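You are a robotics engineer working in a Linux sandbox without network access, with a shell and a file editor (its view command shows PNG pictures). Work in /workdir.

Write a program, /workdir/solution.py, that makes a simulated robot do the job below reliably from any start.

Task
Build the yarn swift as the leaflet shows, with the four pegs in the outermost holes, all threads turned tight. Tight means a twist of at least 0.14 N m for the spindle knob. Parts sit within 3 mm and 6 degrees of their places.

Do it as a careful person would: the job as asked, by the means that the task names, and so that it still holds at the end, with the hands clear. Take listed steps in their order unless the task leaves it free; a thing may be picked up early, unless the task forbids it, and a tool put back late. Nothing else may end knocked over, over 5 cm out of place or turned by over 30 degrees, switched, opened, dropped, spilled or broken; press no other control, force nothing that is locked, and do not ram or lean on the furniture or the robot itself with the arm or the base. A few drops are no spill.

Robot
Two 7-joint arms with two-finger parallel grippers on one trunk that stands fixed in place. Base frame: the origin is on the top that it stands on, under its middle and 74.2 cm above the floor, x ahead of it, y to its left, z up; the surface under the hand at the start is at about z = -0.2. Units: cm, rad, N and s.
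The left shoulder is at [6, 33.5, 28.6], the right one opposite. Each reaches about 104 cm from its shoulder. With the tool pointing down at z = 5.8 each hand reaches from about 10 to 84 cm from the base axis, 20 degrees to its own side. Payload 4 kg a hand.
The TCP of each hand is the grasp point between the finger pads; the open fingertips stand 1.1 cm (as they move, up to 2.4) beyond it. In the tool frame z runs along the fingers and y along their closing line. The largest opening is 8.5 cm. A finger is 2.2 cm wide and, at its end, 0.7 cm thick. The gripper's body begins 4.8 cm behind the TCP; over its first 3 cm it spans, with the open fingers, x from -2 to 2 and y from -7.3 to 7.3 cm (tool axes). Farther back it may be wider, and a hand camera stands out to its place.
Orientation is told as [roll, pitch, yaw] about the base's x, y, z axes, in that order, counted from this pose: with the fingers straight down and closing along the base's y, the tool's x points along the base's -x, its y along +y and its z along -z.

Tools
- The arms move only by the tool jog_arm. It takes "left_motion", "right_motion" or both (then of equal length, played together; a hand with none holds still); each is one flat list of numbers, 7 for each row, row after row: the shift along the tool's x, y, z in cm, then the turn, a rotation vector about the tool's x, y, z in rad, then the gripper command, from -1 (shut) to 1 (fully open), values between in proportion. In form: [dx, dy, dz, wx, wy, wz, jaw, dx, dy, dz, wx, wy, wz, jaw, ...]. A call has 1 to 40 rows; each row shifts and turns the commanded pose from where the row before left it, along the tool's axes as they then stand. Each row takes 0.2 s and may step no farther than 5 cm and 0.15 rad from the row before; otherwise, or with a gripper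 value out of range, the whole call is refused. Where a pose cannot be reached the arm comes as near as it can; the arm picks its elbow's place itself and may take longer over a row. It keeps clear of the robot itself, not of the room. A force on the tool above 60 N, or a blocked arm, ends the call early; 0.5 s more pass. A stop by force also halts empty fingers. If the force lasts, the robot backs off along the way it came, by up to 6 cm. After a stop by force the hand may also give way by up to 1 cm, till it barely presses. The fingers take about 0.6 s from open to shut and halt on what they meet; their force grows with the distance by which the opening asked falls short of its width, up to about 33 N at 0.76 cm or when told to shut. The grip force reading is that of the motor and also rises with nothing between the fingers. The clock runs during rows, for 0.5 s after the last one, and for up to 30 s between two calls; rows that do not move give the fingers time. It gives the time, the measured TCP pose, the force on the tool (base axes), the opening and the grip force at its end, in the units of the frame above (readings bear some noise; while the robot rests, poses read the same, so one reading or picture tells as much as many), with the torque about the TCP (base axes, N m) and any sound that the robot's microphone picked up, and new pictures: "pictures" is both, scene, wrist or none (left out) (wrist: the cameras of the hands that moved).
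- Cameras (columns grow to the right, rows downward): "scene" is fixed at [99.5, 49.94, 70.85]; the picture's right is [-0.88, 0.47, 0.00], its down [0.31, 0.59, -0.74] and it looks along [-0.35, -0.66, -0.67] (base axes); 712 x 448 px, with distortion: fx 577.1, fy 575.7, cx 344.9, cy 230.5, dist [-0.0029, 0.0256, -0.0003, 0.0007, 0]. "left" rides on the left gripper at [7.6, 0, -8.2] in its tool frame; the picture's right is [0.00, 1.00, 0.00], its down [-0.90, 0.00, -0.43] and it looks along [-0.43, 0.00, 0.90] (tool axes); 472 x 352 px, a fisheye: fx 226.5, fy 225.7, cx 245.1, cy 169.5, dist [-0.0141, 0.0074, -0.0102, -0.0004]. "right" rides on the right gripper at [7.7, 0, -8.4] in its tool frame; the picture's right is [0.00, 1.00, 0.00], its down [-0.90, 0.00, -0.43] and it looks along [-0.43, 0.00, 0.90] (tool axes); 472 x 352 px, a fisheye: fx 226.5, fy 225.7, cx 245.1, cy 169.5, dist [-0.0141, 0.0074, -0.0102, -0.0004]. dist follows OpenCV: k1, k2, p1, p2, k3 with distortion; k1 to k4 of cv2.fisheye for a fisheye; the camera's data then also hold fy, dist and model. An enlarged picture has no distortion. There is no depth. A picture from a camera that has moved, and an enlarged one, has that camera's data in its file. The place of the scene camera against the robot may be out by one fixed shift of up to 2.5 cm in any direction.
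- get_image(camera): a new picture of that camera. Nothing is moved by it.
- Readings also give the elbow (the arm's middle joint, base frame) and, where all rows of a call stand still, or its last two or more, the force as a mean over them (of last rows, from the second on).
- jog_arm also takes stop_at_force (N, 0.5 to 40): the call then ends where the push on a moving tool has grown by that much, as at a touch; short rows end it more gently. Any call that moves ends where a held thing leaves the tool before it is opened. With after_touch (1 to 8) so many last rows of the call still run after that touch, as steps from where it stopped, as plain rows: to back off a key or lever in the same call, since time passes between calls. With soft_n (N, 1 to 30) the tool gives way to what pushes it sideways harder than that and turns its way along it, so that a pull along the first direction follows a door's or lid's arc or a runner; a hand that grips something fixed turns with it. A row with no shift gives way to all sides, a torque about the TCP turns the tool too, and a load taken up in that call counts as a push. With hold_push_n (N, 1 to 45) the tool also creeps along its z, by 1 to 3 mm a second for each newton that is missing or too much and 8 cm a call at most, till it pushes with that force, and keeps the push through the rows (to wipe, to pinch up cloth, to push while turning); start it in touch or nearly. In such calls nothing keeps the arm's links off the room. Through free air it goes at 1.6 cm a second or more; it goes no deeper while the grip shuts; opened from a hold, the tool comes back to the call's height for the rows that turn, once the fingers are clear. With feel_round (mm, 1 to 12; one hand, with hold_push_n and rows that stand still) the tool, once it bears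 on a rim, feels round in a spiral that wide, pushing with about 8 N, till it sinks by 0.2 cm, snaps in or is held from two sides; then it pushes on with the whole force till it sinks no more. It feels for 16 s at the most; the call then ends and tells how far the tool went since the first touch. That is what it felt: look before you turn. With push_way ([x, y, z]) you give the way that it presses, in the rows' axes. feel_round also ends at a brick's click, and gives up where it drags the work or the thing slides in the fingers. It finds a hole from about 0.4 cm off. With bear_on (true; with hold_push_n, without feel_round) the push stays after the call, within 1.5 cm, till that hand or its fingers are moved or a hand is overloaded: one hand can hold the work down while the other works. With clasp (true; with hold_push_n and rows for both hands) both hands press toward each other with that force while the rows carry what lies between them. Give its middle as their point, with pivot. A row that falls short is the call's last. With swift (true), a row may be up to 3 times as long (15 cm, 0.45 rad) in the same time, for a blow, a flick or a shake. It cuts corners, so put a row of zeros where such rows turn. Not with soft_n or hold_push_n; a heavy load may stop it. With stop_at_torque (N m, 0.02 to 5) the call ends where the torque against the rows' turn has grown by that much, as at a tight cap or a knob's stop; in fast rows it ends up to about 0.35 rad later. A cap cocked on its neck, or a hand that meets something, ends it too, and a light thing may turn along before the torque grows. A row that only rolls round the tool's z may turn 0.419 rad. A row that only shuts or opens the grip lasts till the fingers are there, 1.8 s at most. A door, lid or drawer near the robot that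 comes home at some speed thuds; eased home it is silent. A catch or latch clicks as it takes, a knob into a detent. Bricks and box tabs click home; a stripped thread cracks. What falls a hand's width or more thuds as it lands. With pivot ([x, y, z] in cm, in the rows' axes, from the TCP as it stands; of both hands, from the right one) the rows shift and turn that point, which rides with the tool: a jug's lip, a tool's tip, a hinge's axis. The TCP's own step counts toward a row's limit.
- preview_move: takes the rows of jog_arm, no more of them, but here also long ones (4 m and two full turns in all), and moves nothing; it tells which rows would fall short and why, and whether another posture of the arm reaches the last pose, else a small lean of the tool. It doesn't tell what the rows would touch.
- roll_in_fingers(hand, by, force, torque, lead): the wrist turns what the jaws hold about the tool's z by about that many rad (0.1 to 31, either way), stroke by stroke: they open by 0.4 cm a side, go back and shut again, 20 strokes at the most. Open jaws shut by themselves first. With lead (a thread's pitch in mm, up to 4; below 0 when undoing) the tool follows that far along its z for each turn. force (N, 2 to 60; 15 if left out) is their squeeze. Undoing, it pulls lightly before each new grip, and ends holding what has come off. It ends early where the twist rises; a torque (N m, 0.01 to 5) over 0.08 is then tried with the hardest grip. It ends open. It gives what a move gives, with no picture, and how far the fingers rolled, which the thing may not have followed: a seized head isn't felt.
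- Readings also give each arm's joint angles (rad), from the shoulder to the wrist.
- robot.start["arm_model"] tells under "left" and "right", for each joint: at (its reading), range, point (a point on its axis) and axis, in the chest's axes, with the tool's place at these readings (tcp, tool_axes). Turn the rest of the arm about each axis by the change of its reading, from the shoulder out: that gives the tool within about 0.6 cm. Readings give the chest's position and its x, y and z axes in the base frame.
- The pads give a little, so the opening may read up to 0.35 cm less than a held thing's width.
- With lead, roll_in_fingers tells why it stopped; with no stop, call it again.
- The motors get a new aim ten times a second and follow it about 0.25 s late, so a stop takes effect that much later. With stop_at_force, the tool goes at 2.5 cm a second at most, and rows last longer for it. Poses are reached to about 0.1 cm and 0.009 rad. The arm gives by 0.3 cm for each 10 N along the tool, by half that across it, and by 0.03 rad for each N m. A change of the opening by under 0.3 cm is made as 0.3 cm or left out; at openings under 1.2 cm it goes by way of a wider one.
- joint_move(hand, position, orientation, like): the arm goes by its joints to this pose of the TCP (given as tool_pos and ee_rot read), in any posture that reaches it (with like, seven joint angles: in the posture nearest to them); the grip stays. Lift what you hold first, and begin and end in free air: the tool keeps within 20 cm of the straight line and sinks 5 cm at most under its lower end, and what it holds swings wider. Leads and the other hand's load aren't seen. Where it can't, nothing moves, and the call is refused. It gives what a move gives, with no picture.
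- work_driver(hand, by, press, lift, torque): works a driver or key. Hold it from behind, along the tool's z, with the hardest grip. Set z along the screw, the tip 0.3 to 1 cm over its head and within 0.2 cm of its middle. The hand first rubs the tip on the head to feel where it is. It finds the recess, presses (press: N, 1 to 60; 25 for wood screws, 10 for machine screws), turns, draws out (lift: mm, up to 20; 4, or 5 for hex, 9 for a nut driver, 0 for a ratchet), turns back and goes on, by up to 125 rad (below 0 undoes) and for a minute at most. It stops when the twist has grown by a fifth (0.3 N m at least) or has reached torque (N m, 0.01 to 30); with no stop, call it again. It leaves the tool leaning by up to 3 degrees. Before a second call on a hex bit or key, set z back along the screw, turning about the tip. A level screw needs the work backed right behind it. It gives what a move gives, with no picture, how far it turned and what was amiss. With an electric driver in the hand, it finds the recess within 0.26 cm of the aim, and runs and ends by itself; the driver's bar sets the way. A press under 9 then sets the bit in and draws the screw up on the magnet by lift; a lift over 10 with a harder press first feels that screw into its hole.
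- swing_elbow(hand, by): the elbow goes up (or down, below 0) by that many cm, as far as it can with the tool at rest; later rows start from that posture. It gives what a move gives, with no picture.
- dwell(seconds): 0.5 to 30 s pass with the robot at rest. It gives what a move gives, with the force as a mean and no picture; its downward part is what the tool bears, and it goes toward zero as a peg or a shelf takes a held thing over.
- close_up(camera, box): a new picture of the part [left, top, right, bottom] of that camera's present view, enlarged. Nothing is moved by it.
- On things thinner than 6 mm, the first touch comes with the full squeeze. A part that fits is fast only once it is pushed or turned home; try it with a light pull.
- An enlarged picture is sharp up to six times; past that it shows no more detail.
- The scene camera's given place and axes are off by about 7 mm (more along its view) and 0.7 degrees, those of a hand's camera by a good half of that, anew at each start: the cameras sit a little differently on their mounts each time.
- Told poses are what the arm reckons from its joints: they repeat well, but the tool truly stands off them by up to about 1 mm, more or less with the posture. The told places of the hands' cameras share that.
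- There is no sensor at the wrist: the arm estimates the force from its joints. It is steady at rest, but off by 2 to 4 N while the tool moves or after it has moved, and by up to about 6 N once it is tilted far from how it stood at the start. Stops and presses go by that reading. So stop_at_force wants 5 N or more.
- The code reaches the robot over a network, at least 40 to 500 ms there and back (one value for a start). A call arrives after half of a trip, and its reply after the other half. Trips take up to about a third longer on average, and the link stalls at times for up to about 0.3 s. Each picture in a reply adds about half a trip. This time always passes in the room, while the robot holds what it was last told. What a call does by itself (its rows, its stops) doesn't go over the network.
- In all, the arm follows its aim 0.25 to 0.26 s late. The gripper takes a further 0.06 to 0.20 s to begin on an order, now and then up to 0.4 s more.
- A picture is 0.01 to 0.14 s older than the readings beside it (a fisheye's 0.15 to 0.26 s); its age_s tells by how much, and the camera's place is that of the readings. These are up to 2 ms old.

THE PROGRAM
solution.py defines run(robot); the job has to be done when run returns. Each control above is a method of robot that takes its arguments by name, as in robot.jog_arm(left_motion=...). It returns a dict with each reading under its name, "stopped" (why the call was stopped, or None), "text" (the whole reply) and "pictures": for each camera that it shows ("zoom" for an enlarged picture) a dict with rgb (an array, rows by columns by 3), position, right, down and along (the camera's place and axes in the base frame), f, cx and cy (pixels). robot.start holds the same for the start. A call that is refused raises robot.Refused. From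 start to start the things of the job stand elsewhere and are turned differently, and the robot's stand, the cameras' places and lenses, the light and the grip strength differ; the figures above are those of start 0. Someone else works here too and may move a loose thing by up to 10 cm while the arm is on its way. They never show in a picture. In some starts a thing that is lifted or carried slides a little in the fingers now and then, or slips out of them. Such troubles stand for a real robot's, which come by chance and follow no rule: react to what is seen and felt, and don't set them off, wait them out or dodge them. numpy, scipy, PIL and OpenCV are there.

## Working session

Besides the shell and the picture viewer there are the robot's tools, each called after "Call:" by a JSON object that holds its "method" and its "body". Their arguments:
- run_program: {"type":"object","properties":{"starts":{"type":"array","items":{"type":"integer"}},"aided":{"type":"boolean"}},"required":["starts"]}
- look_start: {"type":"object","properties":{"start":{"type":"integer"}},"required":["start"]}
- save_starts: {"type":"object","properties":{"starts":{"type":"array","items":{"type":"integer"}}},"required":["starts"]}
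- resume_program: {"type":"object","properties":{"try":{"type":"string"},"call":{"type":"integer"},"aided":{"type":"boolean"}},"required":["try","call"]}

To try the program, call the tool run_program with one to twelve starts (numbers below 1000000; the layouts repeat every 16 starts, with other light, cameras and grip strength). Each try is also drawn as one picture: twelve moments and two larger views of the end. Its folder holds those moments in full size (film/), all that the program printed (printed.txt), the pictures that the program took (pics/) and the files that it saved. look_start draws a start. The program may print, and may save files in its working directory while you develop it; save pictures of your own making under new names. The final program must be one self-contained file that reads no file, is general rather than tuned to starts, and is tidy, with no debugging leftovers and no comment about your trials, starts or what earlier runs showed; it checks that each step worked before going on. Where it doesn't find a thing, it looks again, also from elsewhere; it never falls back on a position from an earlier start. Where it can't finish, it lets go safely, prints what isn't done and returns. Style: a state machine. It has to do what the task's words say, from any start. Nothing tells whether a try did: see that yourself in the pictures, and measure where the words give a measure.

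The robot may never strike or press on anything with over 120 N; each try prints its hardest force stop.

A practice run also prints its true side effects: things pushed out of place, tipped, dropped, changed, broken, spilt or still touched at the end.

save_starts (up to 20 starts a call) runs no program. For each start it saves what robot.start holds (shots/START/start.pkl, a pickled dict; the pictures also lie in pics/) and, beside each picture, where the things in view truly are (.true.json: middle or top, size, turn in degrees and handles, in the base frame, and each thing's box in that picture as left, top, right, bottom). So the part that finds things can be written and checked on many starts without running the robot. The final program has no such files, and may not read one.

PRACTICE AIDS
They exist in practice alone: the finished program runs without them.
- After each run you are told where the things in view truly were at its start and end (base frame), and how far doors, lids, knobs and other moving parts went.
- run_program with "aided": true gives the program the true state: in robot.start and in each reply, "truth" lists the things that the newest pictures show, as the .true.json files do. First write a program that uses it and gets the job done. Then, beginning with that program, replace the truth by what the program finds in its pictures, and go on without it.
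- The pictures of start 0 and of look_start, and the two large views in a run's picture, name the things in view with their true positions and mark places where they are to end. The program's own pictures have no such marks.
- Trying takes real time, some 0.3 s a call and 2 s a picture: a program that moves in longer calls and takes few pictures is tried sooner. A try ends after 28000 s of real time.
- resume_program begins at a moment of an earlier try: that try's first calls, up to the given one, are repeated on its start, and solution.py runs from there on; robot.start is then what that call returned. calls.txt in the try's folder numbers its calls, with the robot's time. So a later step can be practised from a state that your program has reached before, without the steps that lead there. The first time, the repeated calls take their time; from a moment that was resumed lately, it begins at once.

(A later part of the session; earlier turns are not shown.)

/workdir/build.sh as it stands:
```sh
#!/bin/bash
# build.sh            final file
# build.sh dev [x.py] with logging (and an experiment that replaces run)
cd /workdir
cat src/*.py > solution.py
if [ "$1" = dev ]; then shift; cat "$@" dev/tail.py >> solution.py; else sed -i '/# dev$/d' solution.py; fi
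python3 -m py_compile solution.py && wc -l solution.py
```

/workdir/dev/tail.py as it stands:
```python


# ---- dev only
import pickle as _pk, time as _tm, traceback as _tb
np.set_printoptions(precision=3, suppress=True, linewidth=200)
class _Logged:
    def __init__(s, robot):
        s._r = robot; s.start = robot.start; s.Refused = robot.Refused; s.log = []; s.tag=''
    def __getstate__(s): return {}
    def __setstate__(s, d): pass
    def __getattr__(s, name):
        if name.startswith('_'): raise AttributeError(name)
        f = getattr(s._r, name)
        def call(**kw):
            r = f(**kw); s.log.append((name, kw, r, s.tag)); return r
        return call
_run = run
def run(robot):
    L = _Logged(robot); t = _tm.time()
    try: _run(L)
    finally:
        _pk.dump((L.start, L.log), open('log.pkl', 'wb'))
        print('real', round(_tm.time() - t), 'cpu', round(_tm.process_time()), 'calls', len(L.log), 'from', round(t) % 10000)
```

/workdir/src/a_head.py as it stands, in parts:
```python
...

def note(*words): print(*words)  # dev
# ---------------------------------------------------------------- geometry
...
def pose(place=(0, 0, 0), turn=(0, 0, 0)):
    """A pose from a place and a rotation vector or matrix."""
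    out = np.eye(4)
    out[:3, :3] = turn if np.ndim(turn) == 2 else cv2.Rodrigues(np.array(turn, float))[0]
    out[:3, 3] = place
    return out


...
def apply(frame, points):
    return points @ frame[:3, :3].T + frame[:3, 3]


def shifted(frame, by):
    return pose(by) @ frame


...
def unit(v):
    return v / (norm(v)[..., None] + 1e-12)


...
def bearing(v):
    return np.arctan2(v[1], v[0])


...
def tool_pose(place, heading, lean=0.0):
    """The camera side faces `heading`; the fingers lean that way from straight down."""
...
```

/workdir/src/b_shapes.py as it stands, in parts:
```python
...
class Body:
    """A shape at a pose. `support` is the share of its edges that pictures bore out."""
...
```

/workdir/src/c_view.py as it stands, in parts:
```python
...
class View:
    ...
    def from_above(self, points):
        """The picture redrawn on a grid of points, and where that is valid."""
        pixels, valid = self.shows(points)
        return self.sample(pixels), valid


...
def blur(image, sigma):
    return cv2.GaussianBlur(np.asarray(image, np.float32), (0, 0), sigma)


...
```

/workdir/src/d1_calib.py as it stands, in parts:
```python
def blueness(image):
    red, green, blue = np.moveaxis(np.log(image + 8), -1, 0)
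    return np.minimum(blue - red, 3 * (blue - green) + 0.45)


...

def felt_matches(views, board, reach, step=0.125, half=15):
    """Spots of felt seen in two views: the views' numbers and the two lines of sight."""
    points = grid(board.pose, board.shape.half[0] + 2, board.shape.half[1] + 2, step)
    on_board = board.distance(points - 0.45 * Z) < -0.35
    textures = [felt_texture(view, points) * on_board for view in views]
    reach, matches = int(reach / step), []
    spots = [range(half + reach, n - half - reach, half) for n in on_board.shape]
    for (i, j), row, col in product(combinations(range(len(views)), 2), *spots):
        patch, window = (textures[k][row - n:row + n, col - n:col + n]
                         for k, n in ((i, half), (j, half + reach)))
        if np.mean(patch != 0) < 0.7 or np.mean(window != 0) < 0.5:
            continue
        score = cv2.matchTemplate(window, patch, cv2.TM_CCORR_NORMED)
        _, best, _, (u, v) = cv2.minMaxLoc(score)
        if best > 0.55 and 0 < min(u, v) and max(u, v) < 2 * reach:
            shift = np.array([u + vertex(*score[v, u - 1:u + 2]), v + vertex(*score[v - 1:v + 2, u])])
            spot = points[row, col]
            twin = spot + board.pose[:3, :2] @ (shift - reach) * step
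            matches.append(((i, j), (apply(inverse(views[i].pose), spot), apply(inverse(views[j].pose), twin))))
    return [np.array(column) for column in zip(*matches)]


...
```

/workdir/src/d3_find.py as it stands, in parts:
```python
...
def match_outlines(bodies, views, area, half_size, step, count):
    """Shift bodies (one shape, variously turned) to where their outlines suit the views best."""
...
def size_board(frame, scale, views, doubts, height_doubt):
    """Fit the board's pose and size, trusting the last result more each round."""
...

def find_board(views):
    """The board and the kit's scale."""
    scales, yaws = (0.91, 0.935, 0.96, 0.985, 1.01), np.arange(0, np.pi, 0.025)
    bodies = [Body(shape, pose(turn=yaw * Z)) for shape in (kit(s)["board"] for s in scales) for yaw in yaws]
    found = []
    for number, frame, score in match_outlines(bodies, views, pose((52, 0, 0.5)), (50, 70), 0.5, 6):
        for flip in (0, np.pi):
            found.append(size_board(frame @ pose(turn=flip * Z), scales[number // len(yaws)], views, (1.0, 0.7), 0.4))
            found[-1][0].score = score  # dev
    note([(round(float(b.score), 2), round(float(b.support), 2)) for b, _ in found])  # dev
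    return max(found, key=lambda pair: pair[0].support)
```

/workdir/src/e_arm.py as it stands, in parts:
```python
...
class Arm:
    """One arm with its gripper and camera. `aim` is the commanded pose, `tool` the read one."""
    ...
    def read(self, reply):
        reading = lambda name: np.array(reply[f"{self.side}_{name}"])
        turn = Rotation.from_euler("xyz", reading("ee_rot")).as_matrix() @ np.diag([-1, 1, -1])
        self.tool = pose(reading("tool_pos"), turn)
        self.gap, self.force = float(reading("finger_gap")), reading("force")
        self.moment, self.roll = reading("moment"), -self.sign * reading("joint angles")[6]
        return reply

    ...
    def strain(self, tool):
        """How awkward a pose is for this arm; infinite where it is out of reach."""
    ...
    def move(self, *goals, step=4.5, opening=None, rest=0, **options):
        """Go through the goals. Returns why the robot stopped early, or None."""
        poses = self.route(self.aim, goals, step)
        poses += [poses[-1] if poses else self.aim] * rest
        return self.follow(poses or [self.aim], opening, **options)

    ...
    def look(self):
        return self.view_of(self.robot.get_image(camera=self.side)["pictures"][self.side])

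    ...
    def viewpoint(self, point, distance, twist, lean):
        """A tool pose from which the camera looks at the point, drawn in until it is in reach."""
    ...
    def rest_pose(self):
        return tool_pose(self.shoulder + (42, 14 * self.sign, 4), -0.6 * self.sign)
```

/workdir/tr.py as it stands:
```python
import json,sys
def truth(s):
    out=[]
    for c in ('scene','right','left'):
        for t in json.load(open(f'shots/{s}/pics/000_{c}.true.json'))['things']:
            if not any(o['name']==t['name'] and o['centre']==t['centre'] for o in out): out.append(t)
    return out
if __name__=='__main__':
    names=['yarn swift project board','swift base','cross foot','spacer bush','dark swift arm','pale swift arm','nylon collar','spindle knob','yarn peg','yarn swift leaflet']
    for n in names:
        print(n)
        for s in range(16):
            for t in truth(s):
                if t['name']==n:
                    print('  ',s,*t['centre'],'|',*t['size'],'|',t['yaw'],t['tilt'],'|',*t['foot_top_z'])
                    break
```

```bash
cd /workdir && python3 - <<'EOF'
p='/workdir/src/d3_find.py'; s=open(p).read()
s=s[:s.index('def find_board')]+'''def find_board(views, height, height_doubt):
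    """The board and the kit's scale."""
    scales, yaws = (0.9, 0.925, 0.95, 0.975, 1.0, 1.025), np.arange(0, np.pi, 0.025)
    bodies = [Body(shape, pose(turn=yaw * Z)) for shape in (kit(s)["board"] for s in scales) for yaw in yaws]
    found = []
    for number, frame, score in match_outlines(bodies, views, pose((52, 0, height)), (55, 70), 0.5, 4):
        for flip in (0, np.pi):
            board, scale = size_board(frame @ pose(turn=flip * Z), scales[number // len(yaws)], views,
                                      (1.0, 0.6, 0.3 + height_doubt), height_doubt)
            found.append((score * board.support, board, scale))
    note([(round(float(a), 2), round(float(b.support), 2)) for a, b, _ in found])  # dev
    return max(found, key=lambda entry: entry[0])[1:]


'''
open(p,'w').write(s)
p='/workdir/src/d1_calib.py'; s=open(p).read()
a=s.index('def blueness'); b=s.index('def felt_matches')
s=s[:a]+'''# ---------------------------------------------------------------- camera calibration

def felt_texture(view, points, on_board):
    """The fine pattern of the felt on a grid of points; zero where there is no felt in sight."""
    image, valid = view.from_above(points)
    valid &= on_board & (unit(view.pose[:3, 3] - points)[..., 2] > 0.62)
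    if valid.sum() < 100:
        return np.zeros(valid.shape, np.float32)
    levels = np.log(image + 10)
    blue, shade = blur(levels[..., 2] - levels[..., 0], 1), levels.mean(-1)
    felt = valid & (blue > np.percentile(blue[valid], 65) - 0.2)
    felt &= np.abs(blur(shade, 1) - blur(shade, 4)) < 0.09
    felt = cv2.erode(felt.astype(np.float32), np.ones((5, 5)))
    fine, coarse = (blur(shade * felt, s) / (blur(felt, s) + 1e-6) for s in (1, 4))
    return (fine - coarse) * felt


'''+s[b:]
s=s.replace("felt_texture(view, points) * on_board for","felt_texture(view, points, on_board) for")
open(p,'w').write(s)
p='/workdir/src/a_head.py'; s=open(p).read()
s=s.replace("def note(*words): print(*words)  # dev","def note(*words): print(*words, file=open('notes.txt', 'a'))  # dev")
open(p,'w').write(s)
EOF
echo "def note(*w): print(*w)" >> dev/common.py
cat > dev/e7.py <<'EOF'
def run(robot):
    arms=L,R=Arm(robot,'left'),Arm(robot,'right')
    views=[a.first_view for a in arms]
    for a in arms:
        g=tool_pose((45,26*a.sign,33),0,.25)
        note(a.move(g,rest=1)); robot.tag='lookout'; views.append(a.look())
    board,s=find_board(views,.5,.4); B=board.pose; note(B[:3,3],bearing(B[:3,0]),s)
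    R.move(R.rest_pose())
    for arm in arms:
        end=np.sign(B[1,0])*arm.sign
        for tw,lean,d,x in ((-1.9,.4,28,12),(-1.,-.15,23,18),(0,.35,23,18),(1.,-.15,23,18),(1.9,.4,28,26)):
            g=arm.viewpoint(apply(B,X*x*end),d,tw*arm.sign,lean)
            g=shifted(g,Z*max(0,16-g[2,3]))
            st=arm.move(g,rest=1)
            robot.tag='survey'; arm.look()
            note(arm.side,st,'strain',arm.strain(g),g[:3,3],'err',arm.tool[:3,3]-g[:3,3],robot.log[-2][2][arm.side+'_joint angles'],robot.log[-2][2]['time_s'])
        if arm is L: arm.move(shifted(arm.aim,10*Z),arm.rest_pose())
EOF
./build.sh dev dev/e7.py
```

```text
793 solution.py
```

Call:
{"method": "run_program", "body": {"starts": [17,18,21,23,24,41,29,27], "aided": true}}

```text
start 17: the program ran to its end; ended at 52 s after 26 calls; force stops 0; side effects: none; picture: runs/015_start17/film.png
truly, at the start (base frame, cm): cross foot middle [69.9, -28.3, 1.2], turned 78.0 degrees; spacer bush middle [56.2, -13.5, 1.5], turned -63.0 degrees; dark swift arm middle [50.8, -20.2, 1.2], turned 86.0 degrees; pale swift arm middle [43.7, -19.7, 1.2], turned 86.0 degrees; nylon collar middle [56.9, -6.3, 0.7], turned -49.0 degrees; yarn peg middle [68.7, 32.6, 5.9], turned 86.0 degrees; yarn peg middle [62.1, 33.0, 5.9], turned 86.0 degrees; yarn peg middle [55.5, 33.5, 5.9], turned 86.0 degrees; yarn peg middle [49.0, 34.0, 5.9], turned 86.0 degrees; spindle knob middle [72.1, -11.0, 1.0], turned 67.0 degrees; yarn swift leaflet middle [23.3, -4.4, 12.8], turned 90.0 degrees; yarn swift project board middle [56.4, -1.7, 0.7], turned 86.0 degrees; swift base middle [57.4, 12.4, 4.5], turned 86.0 degrees
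truly, at the end (base frame, cm): cross foot middle [69.9, -28.3, 1.2], turned 78.0 degrees; spacer bush middle [56.2, -13.5, 1.5], turned -63.0 degrees; dark swift arm middle [50.8, -20.2, 1.2], turned 86.0 degrees; pale swift arm middle [43.7, -19.7, 1.2], turned 86.0 degrees; nylon collar middle [56.9, -6.3, 0.7], turned -49.0 degrees; yarn peg middle [68.7, 32.6, 5.9], turned 86.0 degrees; yarn peg middle [62.1, 33.0, 5.9], turned 86.0 degrees; yarn peg middle [55.5, 33.5, 5.9], turned 86.0 degrees; yarn peg middle [49.0, 34.0, 5.9], turned 86.0 degrees; spindle knob middle [72.1, -11.0, 1.0], turned 67.0 degrees; yarn swift project board middle [56.4, -1.7, 0.7], turned 86.0 degrees; duster middle [42.7, 55.3, 0.8], its own corners [[48.3, 52.9, 0.5], [48.3, 61.1, -0.7], [34.2, 49.4, -0.7], [38.9, 41.8, -0.5]], 32% lying open; yarn swift leaflet middle [23.3, -4.4, 12.8], turned 90.0 degrees; swift base middle [57.4, 12.4, 4.5], turned 86.0 degrees; purple band t-shirt middle [33.7, -59.8, 3.6], its own corners (two of the hem, then the upper outer ends) [[46.7, -60.7, -0.3], [32.7, -62.2, -0.6], [44.8, -48.3, -0.6], [41.1, -66.7, -0.6]], the middle of its top edge [21.1, -56.0, -0.2], 13% lying open
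real 40 cpu 4 calls 26 from 1060

start 18: the program ran to its end; ended at 52 s after 26 calls; force stops 0; side effects: none; picture: runs/015_start18/film.png
truly, at the start (base frame, cm): cross foot middle [67.6, -18.8, 1.1], turned 92.0 degrees; spacer bush middle [53.0, -23.0, 1.4], turned 92.0 degrees; dark swift arm middle [53.4, 5.9, 1.1], turned 85.0 degrees; pale swift arm middle [46.0, -12.6, 1.1], turned 85.0 degrees; nylon collar middle [64.6, 7.2, 0.6], turned 50.0 degrees; yarn peg middle [71.4, 39.5, 5.8], turned 85.0 degrees; yarn peg middle [64.8, 40.0, 5.8], turned 85.0 degrees; yarn peg middle [58.3, 40.5, 5.8], turned 85.0 degrees; yarn peg middle [51.7, 41.1, 5.8], turned 85.0 degrees; spindle knob middle [59.2, -13.2, 1.2], turned -66.0 degrees; yarn swift leaflet middle [22.7, -3.9, 12.0], turned 77.0 degrees; yarn swift project board middle [58.8, 5.3, 0.6], turned 85.0 degrees; swift base middle [59.9, 19.4, 4.4], turned 85.0 degrees; duster middle [45.6, 62.4, 0.7], its own corners [[51.2, 59.9, 0.4], [51.3, 68.1, -0.8], [37.1, 56.5, -0.8], [41.7, 48.9, -0.6]], 32% lying open
truly, at the end (base frame, cm): cross foot middle [67.6, -18.8, 1.1], turned 92.0 degrees; spacer bush middle [53.0, -23.0, 1.4], turned 92.0 degrees; dark swift arm middle [53.4, 5.9, 1.1], turned 85.0 degrees; pale swift arm middle [46.0, -12.6, 1.1], turned 85.0 degrees; nylon collar middle [64.6, 7.2, 0.6], turned 50.0 degrees; yarn peg middle [71.4, 39.5, 5.8], turned 85.0 degrees; yarn peg middle [64.8, 40.0, 5.8], turned 85.0 degrees; yarn peg middle [58.3, 40.5, 5.8], turned 85.0 degrees; yarn peg middle [51.7, 41.1, 5.8], turned 85.0 degrees; spindle knob middle [59.2, -13.2, 1.2], turned -66.0 degrees; yarn swift project board middle [58.8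, 5.3, 0.6], turned 85.0 degrees; duster middle [45.6, 62.4, 0.7], its own corners [[51.2, 59.9, 0.4], [51.3, 68.1, -0.8], [37.1, 56.5, -0.8], [41.7, 48.9, -0.6]], 32% lying open; yarn swift leaflet middle [22.7, -3.9, 12.0], turned 77.0 degrees; swift base middle [59.9, 19.4, 4.4], turned 85.0 degrees; purple band t-shirt middle [35.5, -52.6, 3.5], its own corners (two of the hem, then the upper outer ends) [[48.6, -53.7, -0.4], [34.6, -55.0, -0.7], [46.8, -41.2, -0.7], [42.9, -59.6, -0.7]], the middle of its top edge [23.0, -48.7, -0.3], 13% lying open
real 42 cpu 4 calls 26 from 1039

start 21: the program ran to its end; ended at 53 s after 26 calls; force stops 0; side effects: none; picture: runs/015_start21/film.png
truly, at the start (base frame, cm): cross foot middle [69.6, -15.5, 1.4], turned 90.0 degrees; spacer bush middle [70.4, 7.2, 1.8], turned -141.0 degrees; dark swift arm middle [54.5, -10.1, 1.4], turned 90.0 degrees; pale swift arm middle [47.2, -10.1, 1.4], turned 90.0 degrees; nylon collar middle [64.2, 2.0, 0.9], turned -111.0 degrees; yarn peg middle [69.2, 45.6, 6.3], turned 90.0 degrees; yarn peg middle [62.4, 45.6, 6.3], turned 90.0 degrees; yarn peg middle [55.5, 45.6, 6.3], turned 90.0 degrees; yarn peg middle [48.7, 45.6, 6.3], turned 90.0 degrees; spindle knob middle [74.4, -1.9, 1.5], turned 146.0 degrees; yarn swift leaflet middle [23.0, -2.9, 12.8], turned 79.0 degrees; yarn swift project board middle [58.9, 9.4, 0.9], turned 90.0 degrees; swift base middle [58.9, 24.0, 4.9], turned 90.0 degrees; duster middle [41.4, 65.3, 0.9], its own corners [[47.1, 63.3, 0.7], [46.5, 71.4, -0.5], [33.3, 58.8, -0.5], [38.5, 51.6, -0.3]], 32% lying open
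truly, at the end (base frame, cm): cross foot middle [69.6, -15.5, 1.4], turned 90.0 degrees; spacer bush middle [70.4, 7.2, 1.8], turned -141.0 degrees; dark swift arm middle [54.5, -10.1, 1.4], turned 90.0 degrees; pale swift arm middle [47.2, -10.1, 1.4], turned 90.0 degrees; nylon collar middle [64.2, 2.0, 0.9], turned -111.0 degrees; yarn peg middle [69.2, 45.6, 6.3], turned 90.0 degrees; yarn peg middle [62.4, 45.6, 6.3], turned 90.0 degrees; yarn peg middle [55.5, 45.6, 6.3], turned 90.0 degrees; yarn peg middle [48.7, 45.6, 6.3], turned 90.0 degrees; spindle knob middle [74.4, -1.9, 1.5], turned 146.0 degrees; yarn swift project board middle [58.9, 9.4, 0.9], turned 90.0 degrees; duster middle [41.4, 65.3, 0.9], its own corners [[47.1, 63.3, 0.7], [46.5, 71.4, -0.5], [33.3, 58.8, -0.5], [38.5, 51.6, -0.3]], 32% lying open; yarn swift leaflet middle [23.0, -2.9, 12.8], turned 79.0 degrees; swift base middle [58.9, 24.0, 4.9], turned 90.0 degrees; purple band t-shirt middle [40.3, -50.1, 3.8], its own corners (two of the hem, then the upper outer ends) [[53.3, -50.2, -0.1], [39.5, -52.6, -0.4], [50.6, -37.9, -0.5], [48.2, -56.6, -0.5]], the middle of its top edge [27.4, -47.2, -0.1], 13% lying open
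real 40 cpu 4 calls 26 from 1061

start 23: the program ran to its end; ended at 50 s after 26 calls; force stops 0; side effects: none; picture: runs/015_start23/film.png
truly, at the start (base frame, cm): cross foot middle [75.1, -31.2, 1.4], turned -94.0 degrees; spacer bush middle [63.3, -13.3, 2.0], turned 15.0 degrees; dark swift arm middle [54.2, -26.5, 1.6], turned 95.0 degrees; pale swift arm middle [48.4, -32.0, 1.6], turned 91.0 degrees; nylon collar middle [65.9, -29.4, 1.1], turned 144.0 degrees; yarn peg middle [63.7, 27.9, 6.2], turned 95.0 degrees; yarn peg middle [57.2, 27.3, 6.2], turned 95.0 degrees; yarn peg middle [50.7, 26.8, 6.2], turned 95.0 degrees; yarn peg middle [44.2, 26.2, 6.2], turned 95.0 degrees; spindle knob middle [62.3, -8.2, 1.7], turned 2.0 degrees; swift base middle [55.7, 6.4, 4.9], turned 95.0 degrees; yarn swift leaflet middle [26.5, -22.2, 13.4], turned 93.0 degrees; yarn swift project board middle [56.8, -7.5, 1.1], turned 95.0 degrees; duster middle [34.6, 46.7, 1.2], its own corners [[40.5, 45.2, 0.9], [39.2, 53.2, -0.2], [27.1, 39.5, -0.2], [32.9, 32.8, 0.0]], 32% lying open
truly, at the end (base frame, cm): cross foot middle [75.1, -31.2, 1.4], turned -94.0 degrees; spacer bush middle [63.3, -13.3, 2.0], turned 15.0 degrees; dark swift arm middle [54.2, -26.5, 1.6], turned 95.0 degrees; pale swift arm middle [48.4, -32.0, 1.6], turned 91.0 degrees; nylon collar middle [65.9, -29.4, 1.1], turned 144.0 degrees; yarn peg middle [63.7, 27.9, 6.2], turned 95.0 degrees; yarn peg middle [57.2, 27.3, 6.2], turned 95.0 degrees; yarn peg middle [50.7, 26.8, 6.2], turned 95.0 degrees; yarn peg middle [44.2, 26.2, 6.2], turned 95.0 degrees; spindle knob middle [62.3, -8.2, 1.7], turned 2.0 degrees; yarn swift project board middle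 [56.8, -7.5, 1.1], turned 95.0 degrees; duster middle [34.6, 46.7, 1.2], its own corners [[40.5, 45.2, 0.9], [39.2, 53.2, -0.2], [27.1, 39.5, -0.2], [32.9, 32.8, 0.0]], 32% lying open; yarn swift leaflet middle [26.5, -22.2, 13.4], turned 93.0 degrees; swift base middle [55.7, 6.4, 4.9], turned 95.0 degrees; purple band t-shirt middle [43.4, -68.4, 4.1], its own corners (two of the hem, then the upper outer ends) [[56.4, -67.4, 0.2], [42.8, -70.9, -0.1], [52.6, -55.3, -0.2], [51.8, -74.1, -0.2]], the middle of its top edge [30.4, -66.6, 0.2], 13% lying open
real 39 cpu 4 calls 26 from 1062

start 24: the program ran to its end; ended at 52 s after 26 calls; force stops 0; side effects: none; picture: runs/015_start24/film.png
truly, at the start (base frame, cm): cross foot middle [76.6, -3.9, 0.6], turned -89.0 degrees; spacer bush middle [64.7, -0.4, 1.4], turned -126.0 degrees; dark swift arm middle [54.3, -22.2, 1.0], turned 91.0 degrees; pale swift arm middle [47.0, -10.8, 1.0], turned -94.0 degrees; nylon collar middle [62.7, -31.5, 0.5], turned 172.0 degrees; yarn peg middle [69.9, 36.3, 5.7], turned 90.0 degrees; yarn peg middle [63.3, 36.3, 5.7], turned 90.0 degrees; yarn peg middle [56.8, 36.3, 5.7], turned 90.0 degrees; yarn peg middle [50.3, 36.4, 5.7], turned 90.0 degrees; spindle knob middle [68.1, -11.0, 1.1], turned 73.0 degrees; yarn swift leaflet middle [27.4, -16.8, 12.7], turned 99.0 degrees; yarn swift project board middle [60.1, 1.7, 0.5], turned 90.0 degrees; swift base middle [60.1, 15.7, 4.4], turned 90.0 degrees
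truly, at the end (base frame, cm): cross foot middle [76.6, -3.9, 0.6], turned -89.0 degrees; spacer bush middle [64.7, -0.4, 1.4], turned -126.0 degrees; dark swift arm middle [54.3, -22.2, 1.0], turned 91.0 degrees; pale swift arm middle [47.0, -10.8, 1.0], turned -94.0 degrees; nylon collar middle [62.7, -31.5, 0.5], turned 172.0 degrees; yarn peg middle [69.9, 36.3, 5.7], turned 90.0 degrees; yarn peg middle [63.3, 36.3, 5.7], turned 90.0 degrees; yarn peg middle [56.8, 36.3, 5.7], turned 90.0 degrees; yarn peg middle [50.3, 36.4, 5.7], turned 90.0 degrees; spindle knob middle [68.1, -11.0, 1.1], turned 73.0 degrees; yarn swift project board middle [60.1, 1.7, 0.5], turned 90.0 degrees; duster middle [42.5, 57.6, 0.6], its own corners [[48.2, 55.6, 0.4], [47.6, 63.8, -0.8], [34.4, 51.1, -0.8], [39.6, 43.9, -0.6]], 32% lying open; yarn swift leaflet middle [27.4, -16.8, 12.7], turned 99.0 degrees; swift base middle [60.1, 15.7, 4.4], turned 90.0 degrees; purple band t-shirt middle [41.5, -57.8, 3.5], its own corners (two of the hem, then the upper outer ends) [[54.6, -57.9, -0.4], [40.7, -60.3, -0.7], [51.8, -45.6, -0.8], [49.4, -64.2, -0.8]], the middle of its top edge [28.7, -54.9, -0.4], 13% lying open
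real 41 cpu 4 calls 26 from 1039

start 41: the program ran to its end; ended at 52 s after 26 calls; force stops 0; side effects: none; picture: runs/015_start41/film.png
truly, at the start (base frame, cm): cross foot middle [80.2, -20.7, 1.8], turned -56.0 degrees; spacer bush middle [65.9, -17.2, 2.2], turned 13.0 degrees; dark swift arm middle [60.0, -23.3, 1.8], turned 135.0 degrees; pale swift arm middle [54.9, -28.5, 1.8], turned 135.0 degrees; nylon collar middle [55.9, 1.1, 1.3], turned -45.0 degrees; yarn peg middle [30.7, 26.6, 6.7], turned 135.0 degrees; yarn peg middle [25.9, 21.7, 6.7], turned 135.0 degrees; yarn peg middle [21.1, 16.8, 6.7], turned 135.0 degrees; yarn peg middle [16.2, 12.0, 6.7], turned 135.0 degrees; spindle knob middle [52.0, -7.6, 1.9], turned 18.0 degrees; swift base middle [38.9, 4.0, 5.3], turned 135.0 degrees; yarn swift leaflet middle [36.3, -39.8, 12.5], turned 130.0 degrees; yarn swift project board middle [49.3, -6.4, 1.3], turned 135.0 degrees
truly, at the end (base frame, cm): cross foot middle [80.2, -20.7, 1.8], turned -56.0 degrees; spacer bush middle [65.9, -17.2, 2.2], turned 13.0 degrees; dark swift arm middle [60.0, -23.3, 1.8], turned 135.0 degrees; pale swift arm middle [54.9, -28.5, 1.8], turned 135.0 degrees; nylon collar middle [55.9, 1.1, 1.3], turned -45.0 degrees; yarn peg middle [30.7, 26.6, 6.7], turned 135.0 degrees; yarn peg middle [25.9, 21.7, 6.7], turned 135.0 degrees; yarn peg middle [21.1, 16.8, 6.7], turned 135.0 degrees; yarn peg middle [16.2, 12.0, 6.7], turned 135.0 degrees; spindle knob middle [52.0, -7.6, 1.9], turned 18.0 degrees; yarn swift project board middle [49.3, -6.4, 1.3], turned 135.0 degrees; yarn swift leaflet middle [36.3, -39.8, 12.5], turned 130.0 degrees; purple band t-shirt middle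 [78.4, -61.5, 4.2], its own corners (two of the hem, then the upper outer ends) [[87.7, -52.2, 0.3], [79.6, -63.7, 0.0], [77.0, -45.5, -0.1], [88.6, -60.4, -0.1]], the middle of its top edge [67.3, -68.5, 0.3], 13% lying open; swift base middle [38.9, 4.0, 5.3], turned 135.0 degrees
real 86 cpu 4 calls 26 from 1049

start 29: the program ran to its end; ended at 54 s after 26 calls; force stops 0; side effects: none; picture: runs/015_start29/film.png
truly, at the start (base frame, cm): cross foot middle [66.9, -27.3, 1.4], turned 81.0 degrees; spacer bush middle [75.4, -10.2, 1.0], turned -83.0 degrees; dark swift arm middle [52.6, -16.5, 1.4], turned 88.0 degrees; pale swift arm middle [45.6, -16.2, 1.4], turned 88.0 degrees; nylon collar middle [62.1, 0.4, 0.9], turned 119.0 degrees; yarn peg middle [68.5, 36.2, 6.1], turned 88.0 degrees; yarn peg middle [62.0, 36.5, 6.1], turned 88.0 degrees; yarn peg middle [55.5, 36.7, 6.1], turned 88.0 degrees; yarn peg middle [49.0, 36.9, 6.1], turned 88.0 degrees; spindle knob middle [59.9, -15.4, 1.5], turned -94.0 degrees; yarn swift leaflet middle [22.1, -4.1, 13.1], turned 101.0 degrees; swift base middle [58.0, 15.9, 4.7], turned 88.0 degrees; yarn swift project board middle [57.5, 2.0, 0.9], turned 88.0 degrees
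truly, at the end (base frame, cm): cross foot middle [66.9, -27.3, 1.4], turned 81.0 degrees; spacer bush middle [75.4, -10.2, 1.0], turned -83.0 degrees; dark swift arm middle [52.6, -16.5, 1.4], turned 88.0 degrees; pale swift arm middle [45.6, -16.2, 1.4], turned 88.0 degrees; nylon collar middle [62.1, 0.4, 0.9], turned 119.0 degrees; yarn peg middle [68.5, 36.2, 6.1], turned 88.0 degrees; yarn peg middle [62.0, 36.5, 6.1], turned 88.0 degrees; yarn peg middle [55.5, 36.7, 6.1], turned 88.0 degrees; yarn peg middle [49.0, 36.9, 6.1], turned 88.0 degrees; spindle knob middle [59.9, -15.4, 1.5], turned -94.0 degrees; yarn swift project board middle [57.5, 2.0, 0.9], turned 88.0 degrees; duster middle [41.9, 58.5, 1.0], its own corners [[47.6, 56.3, 0.8], [47.3, 64.4, -0.4], [33.6, 52.3, -0.4], [38.6, 44.9, -0.2]], 32% lying open; yarn swift leaflet middle [22.1, -4.1, 13.1], turned 101.0 degrees; swift base middle [58.0, 15.9, 4.7], turned 88.0 degrees; purple band t-shirt middle [36.8, -56.8, 3.9], its own corners (two of the hem, then the upper outer ends) [[49.9, -57.4, 0.0], [35.9, -59.3, -0.3], [47.5, -45.0, -0.4], [44.5, -63.5, -0.4]], the middle of its top edge [24.1, -53.5, 0.0], 13% lying open
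real 42 cpu 4 calls 26 from 1039

start 27: the program ran to its end; ended at 59 s after 26 calls; force stops 0; side effects: wj amp knob tipped; wj amp knob on the floor; picture: runs/015_start27/film.png
truly, at the start (base frame, cm): cross foot middle [69.0, -27.5, 1.1], turned 95.0 degrees; spacer bush middle [63.3, -25.4, 1.5], turned 112.0 degrees; dark swift arm middle [50.7, -5.9, 1.1], turned -84.0 degrees; pale swift arm middle [46.4, -24.3, 1.1], turned 95.0 degrees; nylon collar middle [72.8, -15.0, 0.7], turned 158.0 degrees; yarn peg middle [62.8, 32.7, 6.0], turned 95.0 degrees; yarn peg middle [56.1, 32.1, 6.0], turned 95.0 degrees; yarn peg middle [49.4, 31.4, 6.0], turned 95.0 degrees; yarn peg middle [42.7, 30.8, 6.0], turned 95.0 degrees; spindle knob middle [61.3, -15.5, 1.2], turned 126.0 degrees; swift base middle [54.8, 10.4, 4.6], turned 95.0 degrees; yarn swift leaflet middle [25.9, -23.8, 12.3], turned 103.0 degrees; yarn swift project board middle [56.1, -4.0, 0.7], turned 95.0 degrees; duster middle [33.3, 50.0, 0.7], its own corners [[39.3, 48.5, 0.4], [37.9, 56.6, -0.7], [25.9, 42.7, -0.7], [31.8, 36.1, -0.5]], 32% lying open
truly, at the end (base frame, cm): cross foot middle [69.0, -27.5, 1.1], turned 95.0 degrees; spacer bush middle [63.3, -25.4, 1.5], turned 112.0 degrees; dark swift arm middle [50.7, -5.9, 1.1], turned -84.0 degrees; pale swift arm middle [46.4, -24.3, 1.1], turned 95.0 degrees; nylon collar middle [72.8, -15.0, 0.7], turned 158.0 degrees; yarn peg middle [62.8, 32.7, 6.0], turned 95.0 degrees; yarn peg middle [56.1, 32.1, 6.0], turned 95.0 degrees; yarn peg middle [49.4, 31.4, 6.0], turned 95.0 degrees; yarn peg middle [42.7, 30.8, 6.0], turned 95.0 degrees; spindle knob middle [61.3, -15.5, 1.2], turned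 126.0 degrees; yarn swift project board middle [56.1, -4.0, 0.7], turned 95.0 degrees; yarn swift leaflet middle [25.9, -23.8, 12.3], turned 103.0 degrees; duster middle [33.3, 50.0, 0.7], its own corners [[39.3, 48.5, 0.4], [37.9, 56.6, -0.7], [25.9, 42.7, -0.7], [31.8, 36.1, -0.5]], 32% lying open; swift base middle [54.8, 10.4, 4.6], turned 95.0 degrees; purple band t-shirt middle [43.3, -65.0, 3.6], its own corners (two of the hem, then the upper outer ends) [[56.3, -63.8, -0.3], [42.8, -67.5, -0.6], [52.4, -51.8, -0.7], [51.8, -70.6, -0.7]], the middle of its top edge [30.3, -63.3, -0.3], 13% lying open
real 83 cpu 4 calls 26 from 1076
```

```bash
cd /workdir && ls && ls src dev runs | head -150 && wc -l src/*.py && cat build.sh
```

```text
__pycache__
build.sh
dev
last.sh
mont.py
pics
runs
shots
solution.py
src
start0
tr.py
v
dev:
common.py
e1.py
e2.py
e3.py
e4.py
e5.py
e6.py
e7.py
lib0.py
lib1.py
t1.py
t10.py
t11.py
t2.py
t3.py
t4.py
t5.py
t6.py
t7.py
t8.py
t9.py
tail.py

runs:
002_start4
003_start14
004_start14
005_start14
006_start14
007_start14
008_start14
009_start14
010_start14
011_start14
012_start14
014_start0
014_start10
014_start12
014_start9
015_start17
015_start18
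015_start21
015_start23
015_start24
015_start27
015_start29
015_start41

src:
a_head.py
b_shapes.py
c_view.py
d1_calib.py
d2_fit.py
d3_find.py
e_arm.py
   95 src/a_head.py
  229 src/b_shapes.py
   83 src/c_view.py
   65 src/d1_calib.py
   81 src/d2_fit.py
   63 src/d3_find.py
  137 src/e_arm.py
  753 total
#!/bin/bash
# build.sh            final file
# build.sh dev [x.py] with logging (and an experiment that replaces run)
cd /workdir
cat src/*.py > solution.py
if [ "$1" = dev ]; then shift; cat "$@" dev/tail.py >> solution.py; else sed -i '/# dev$/d' solution.py; fi
python3 -m py_compile solution.py && wc -l solution.py
```

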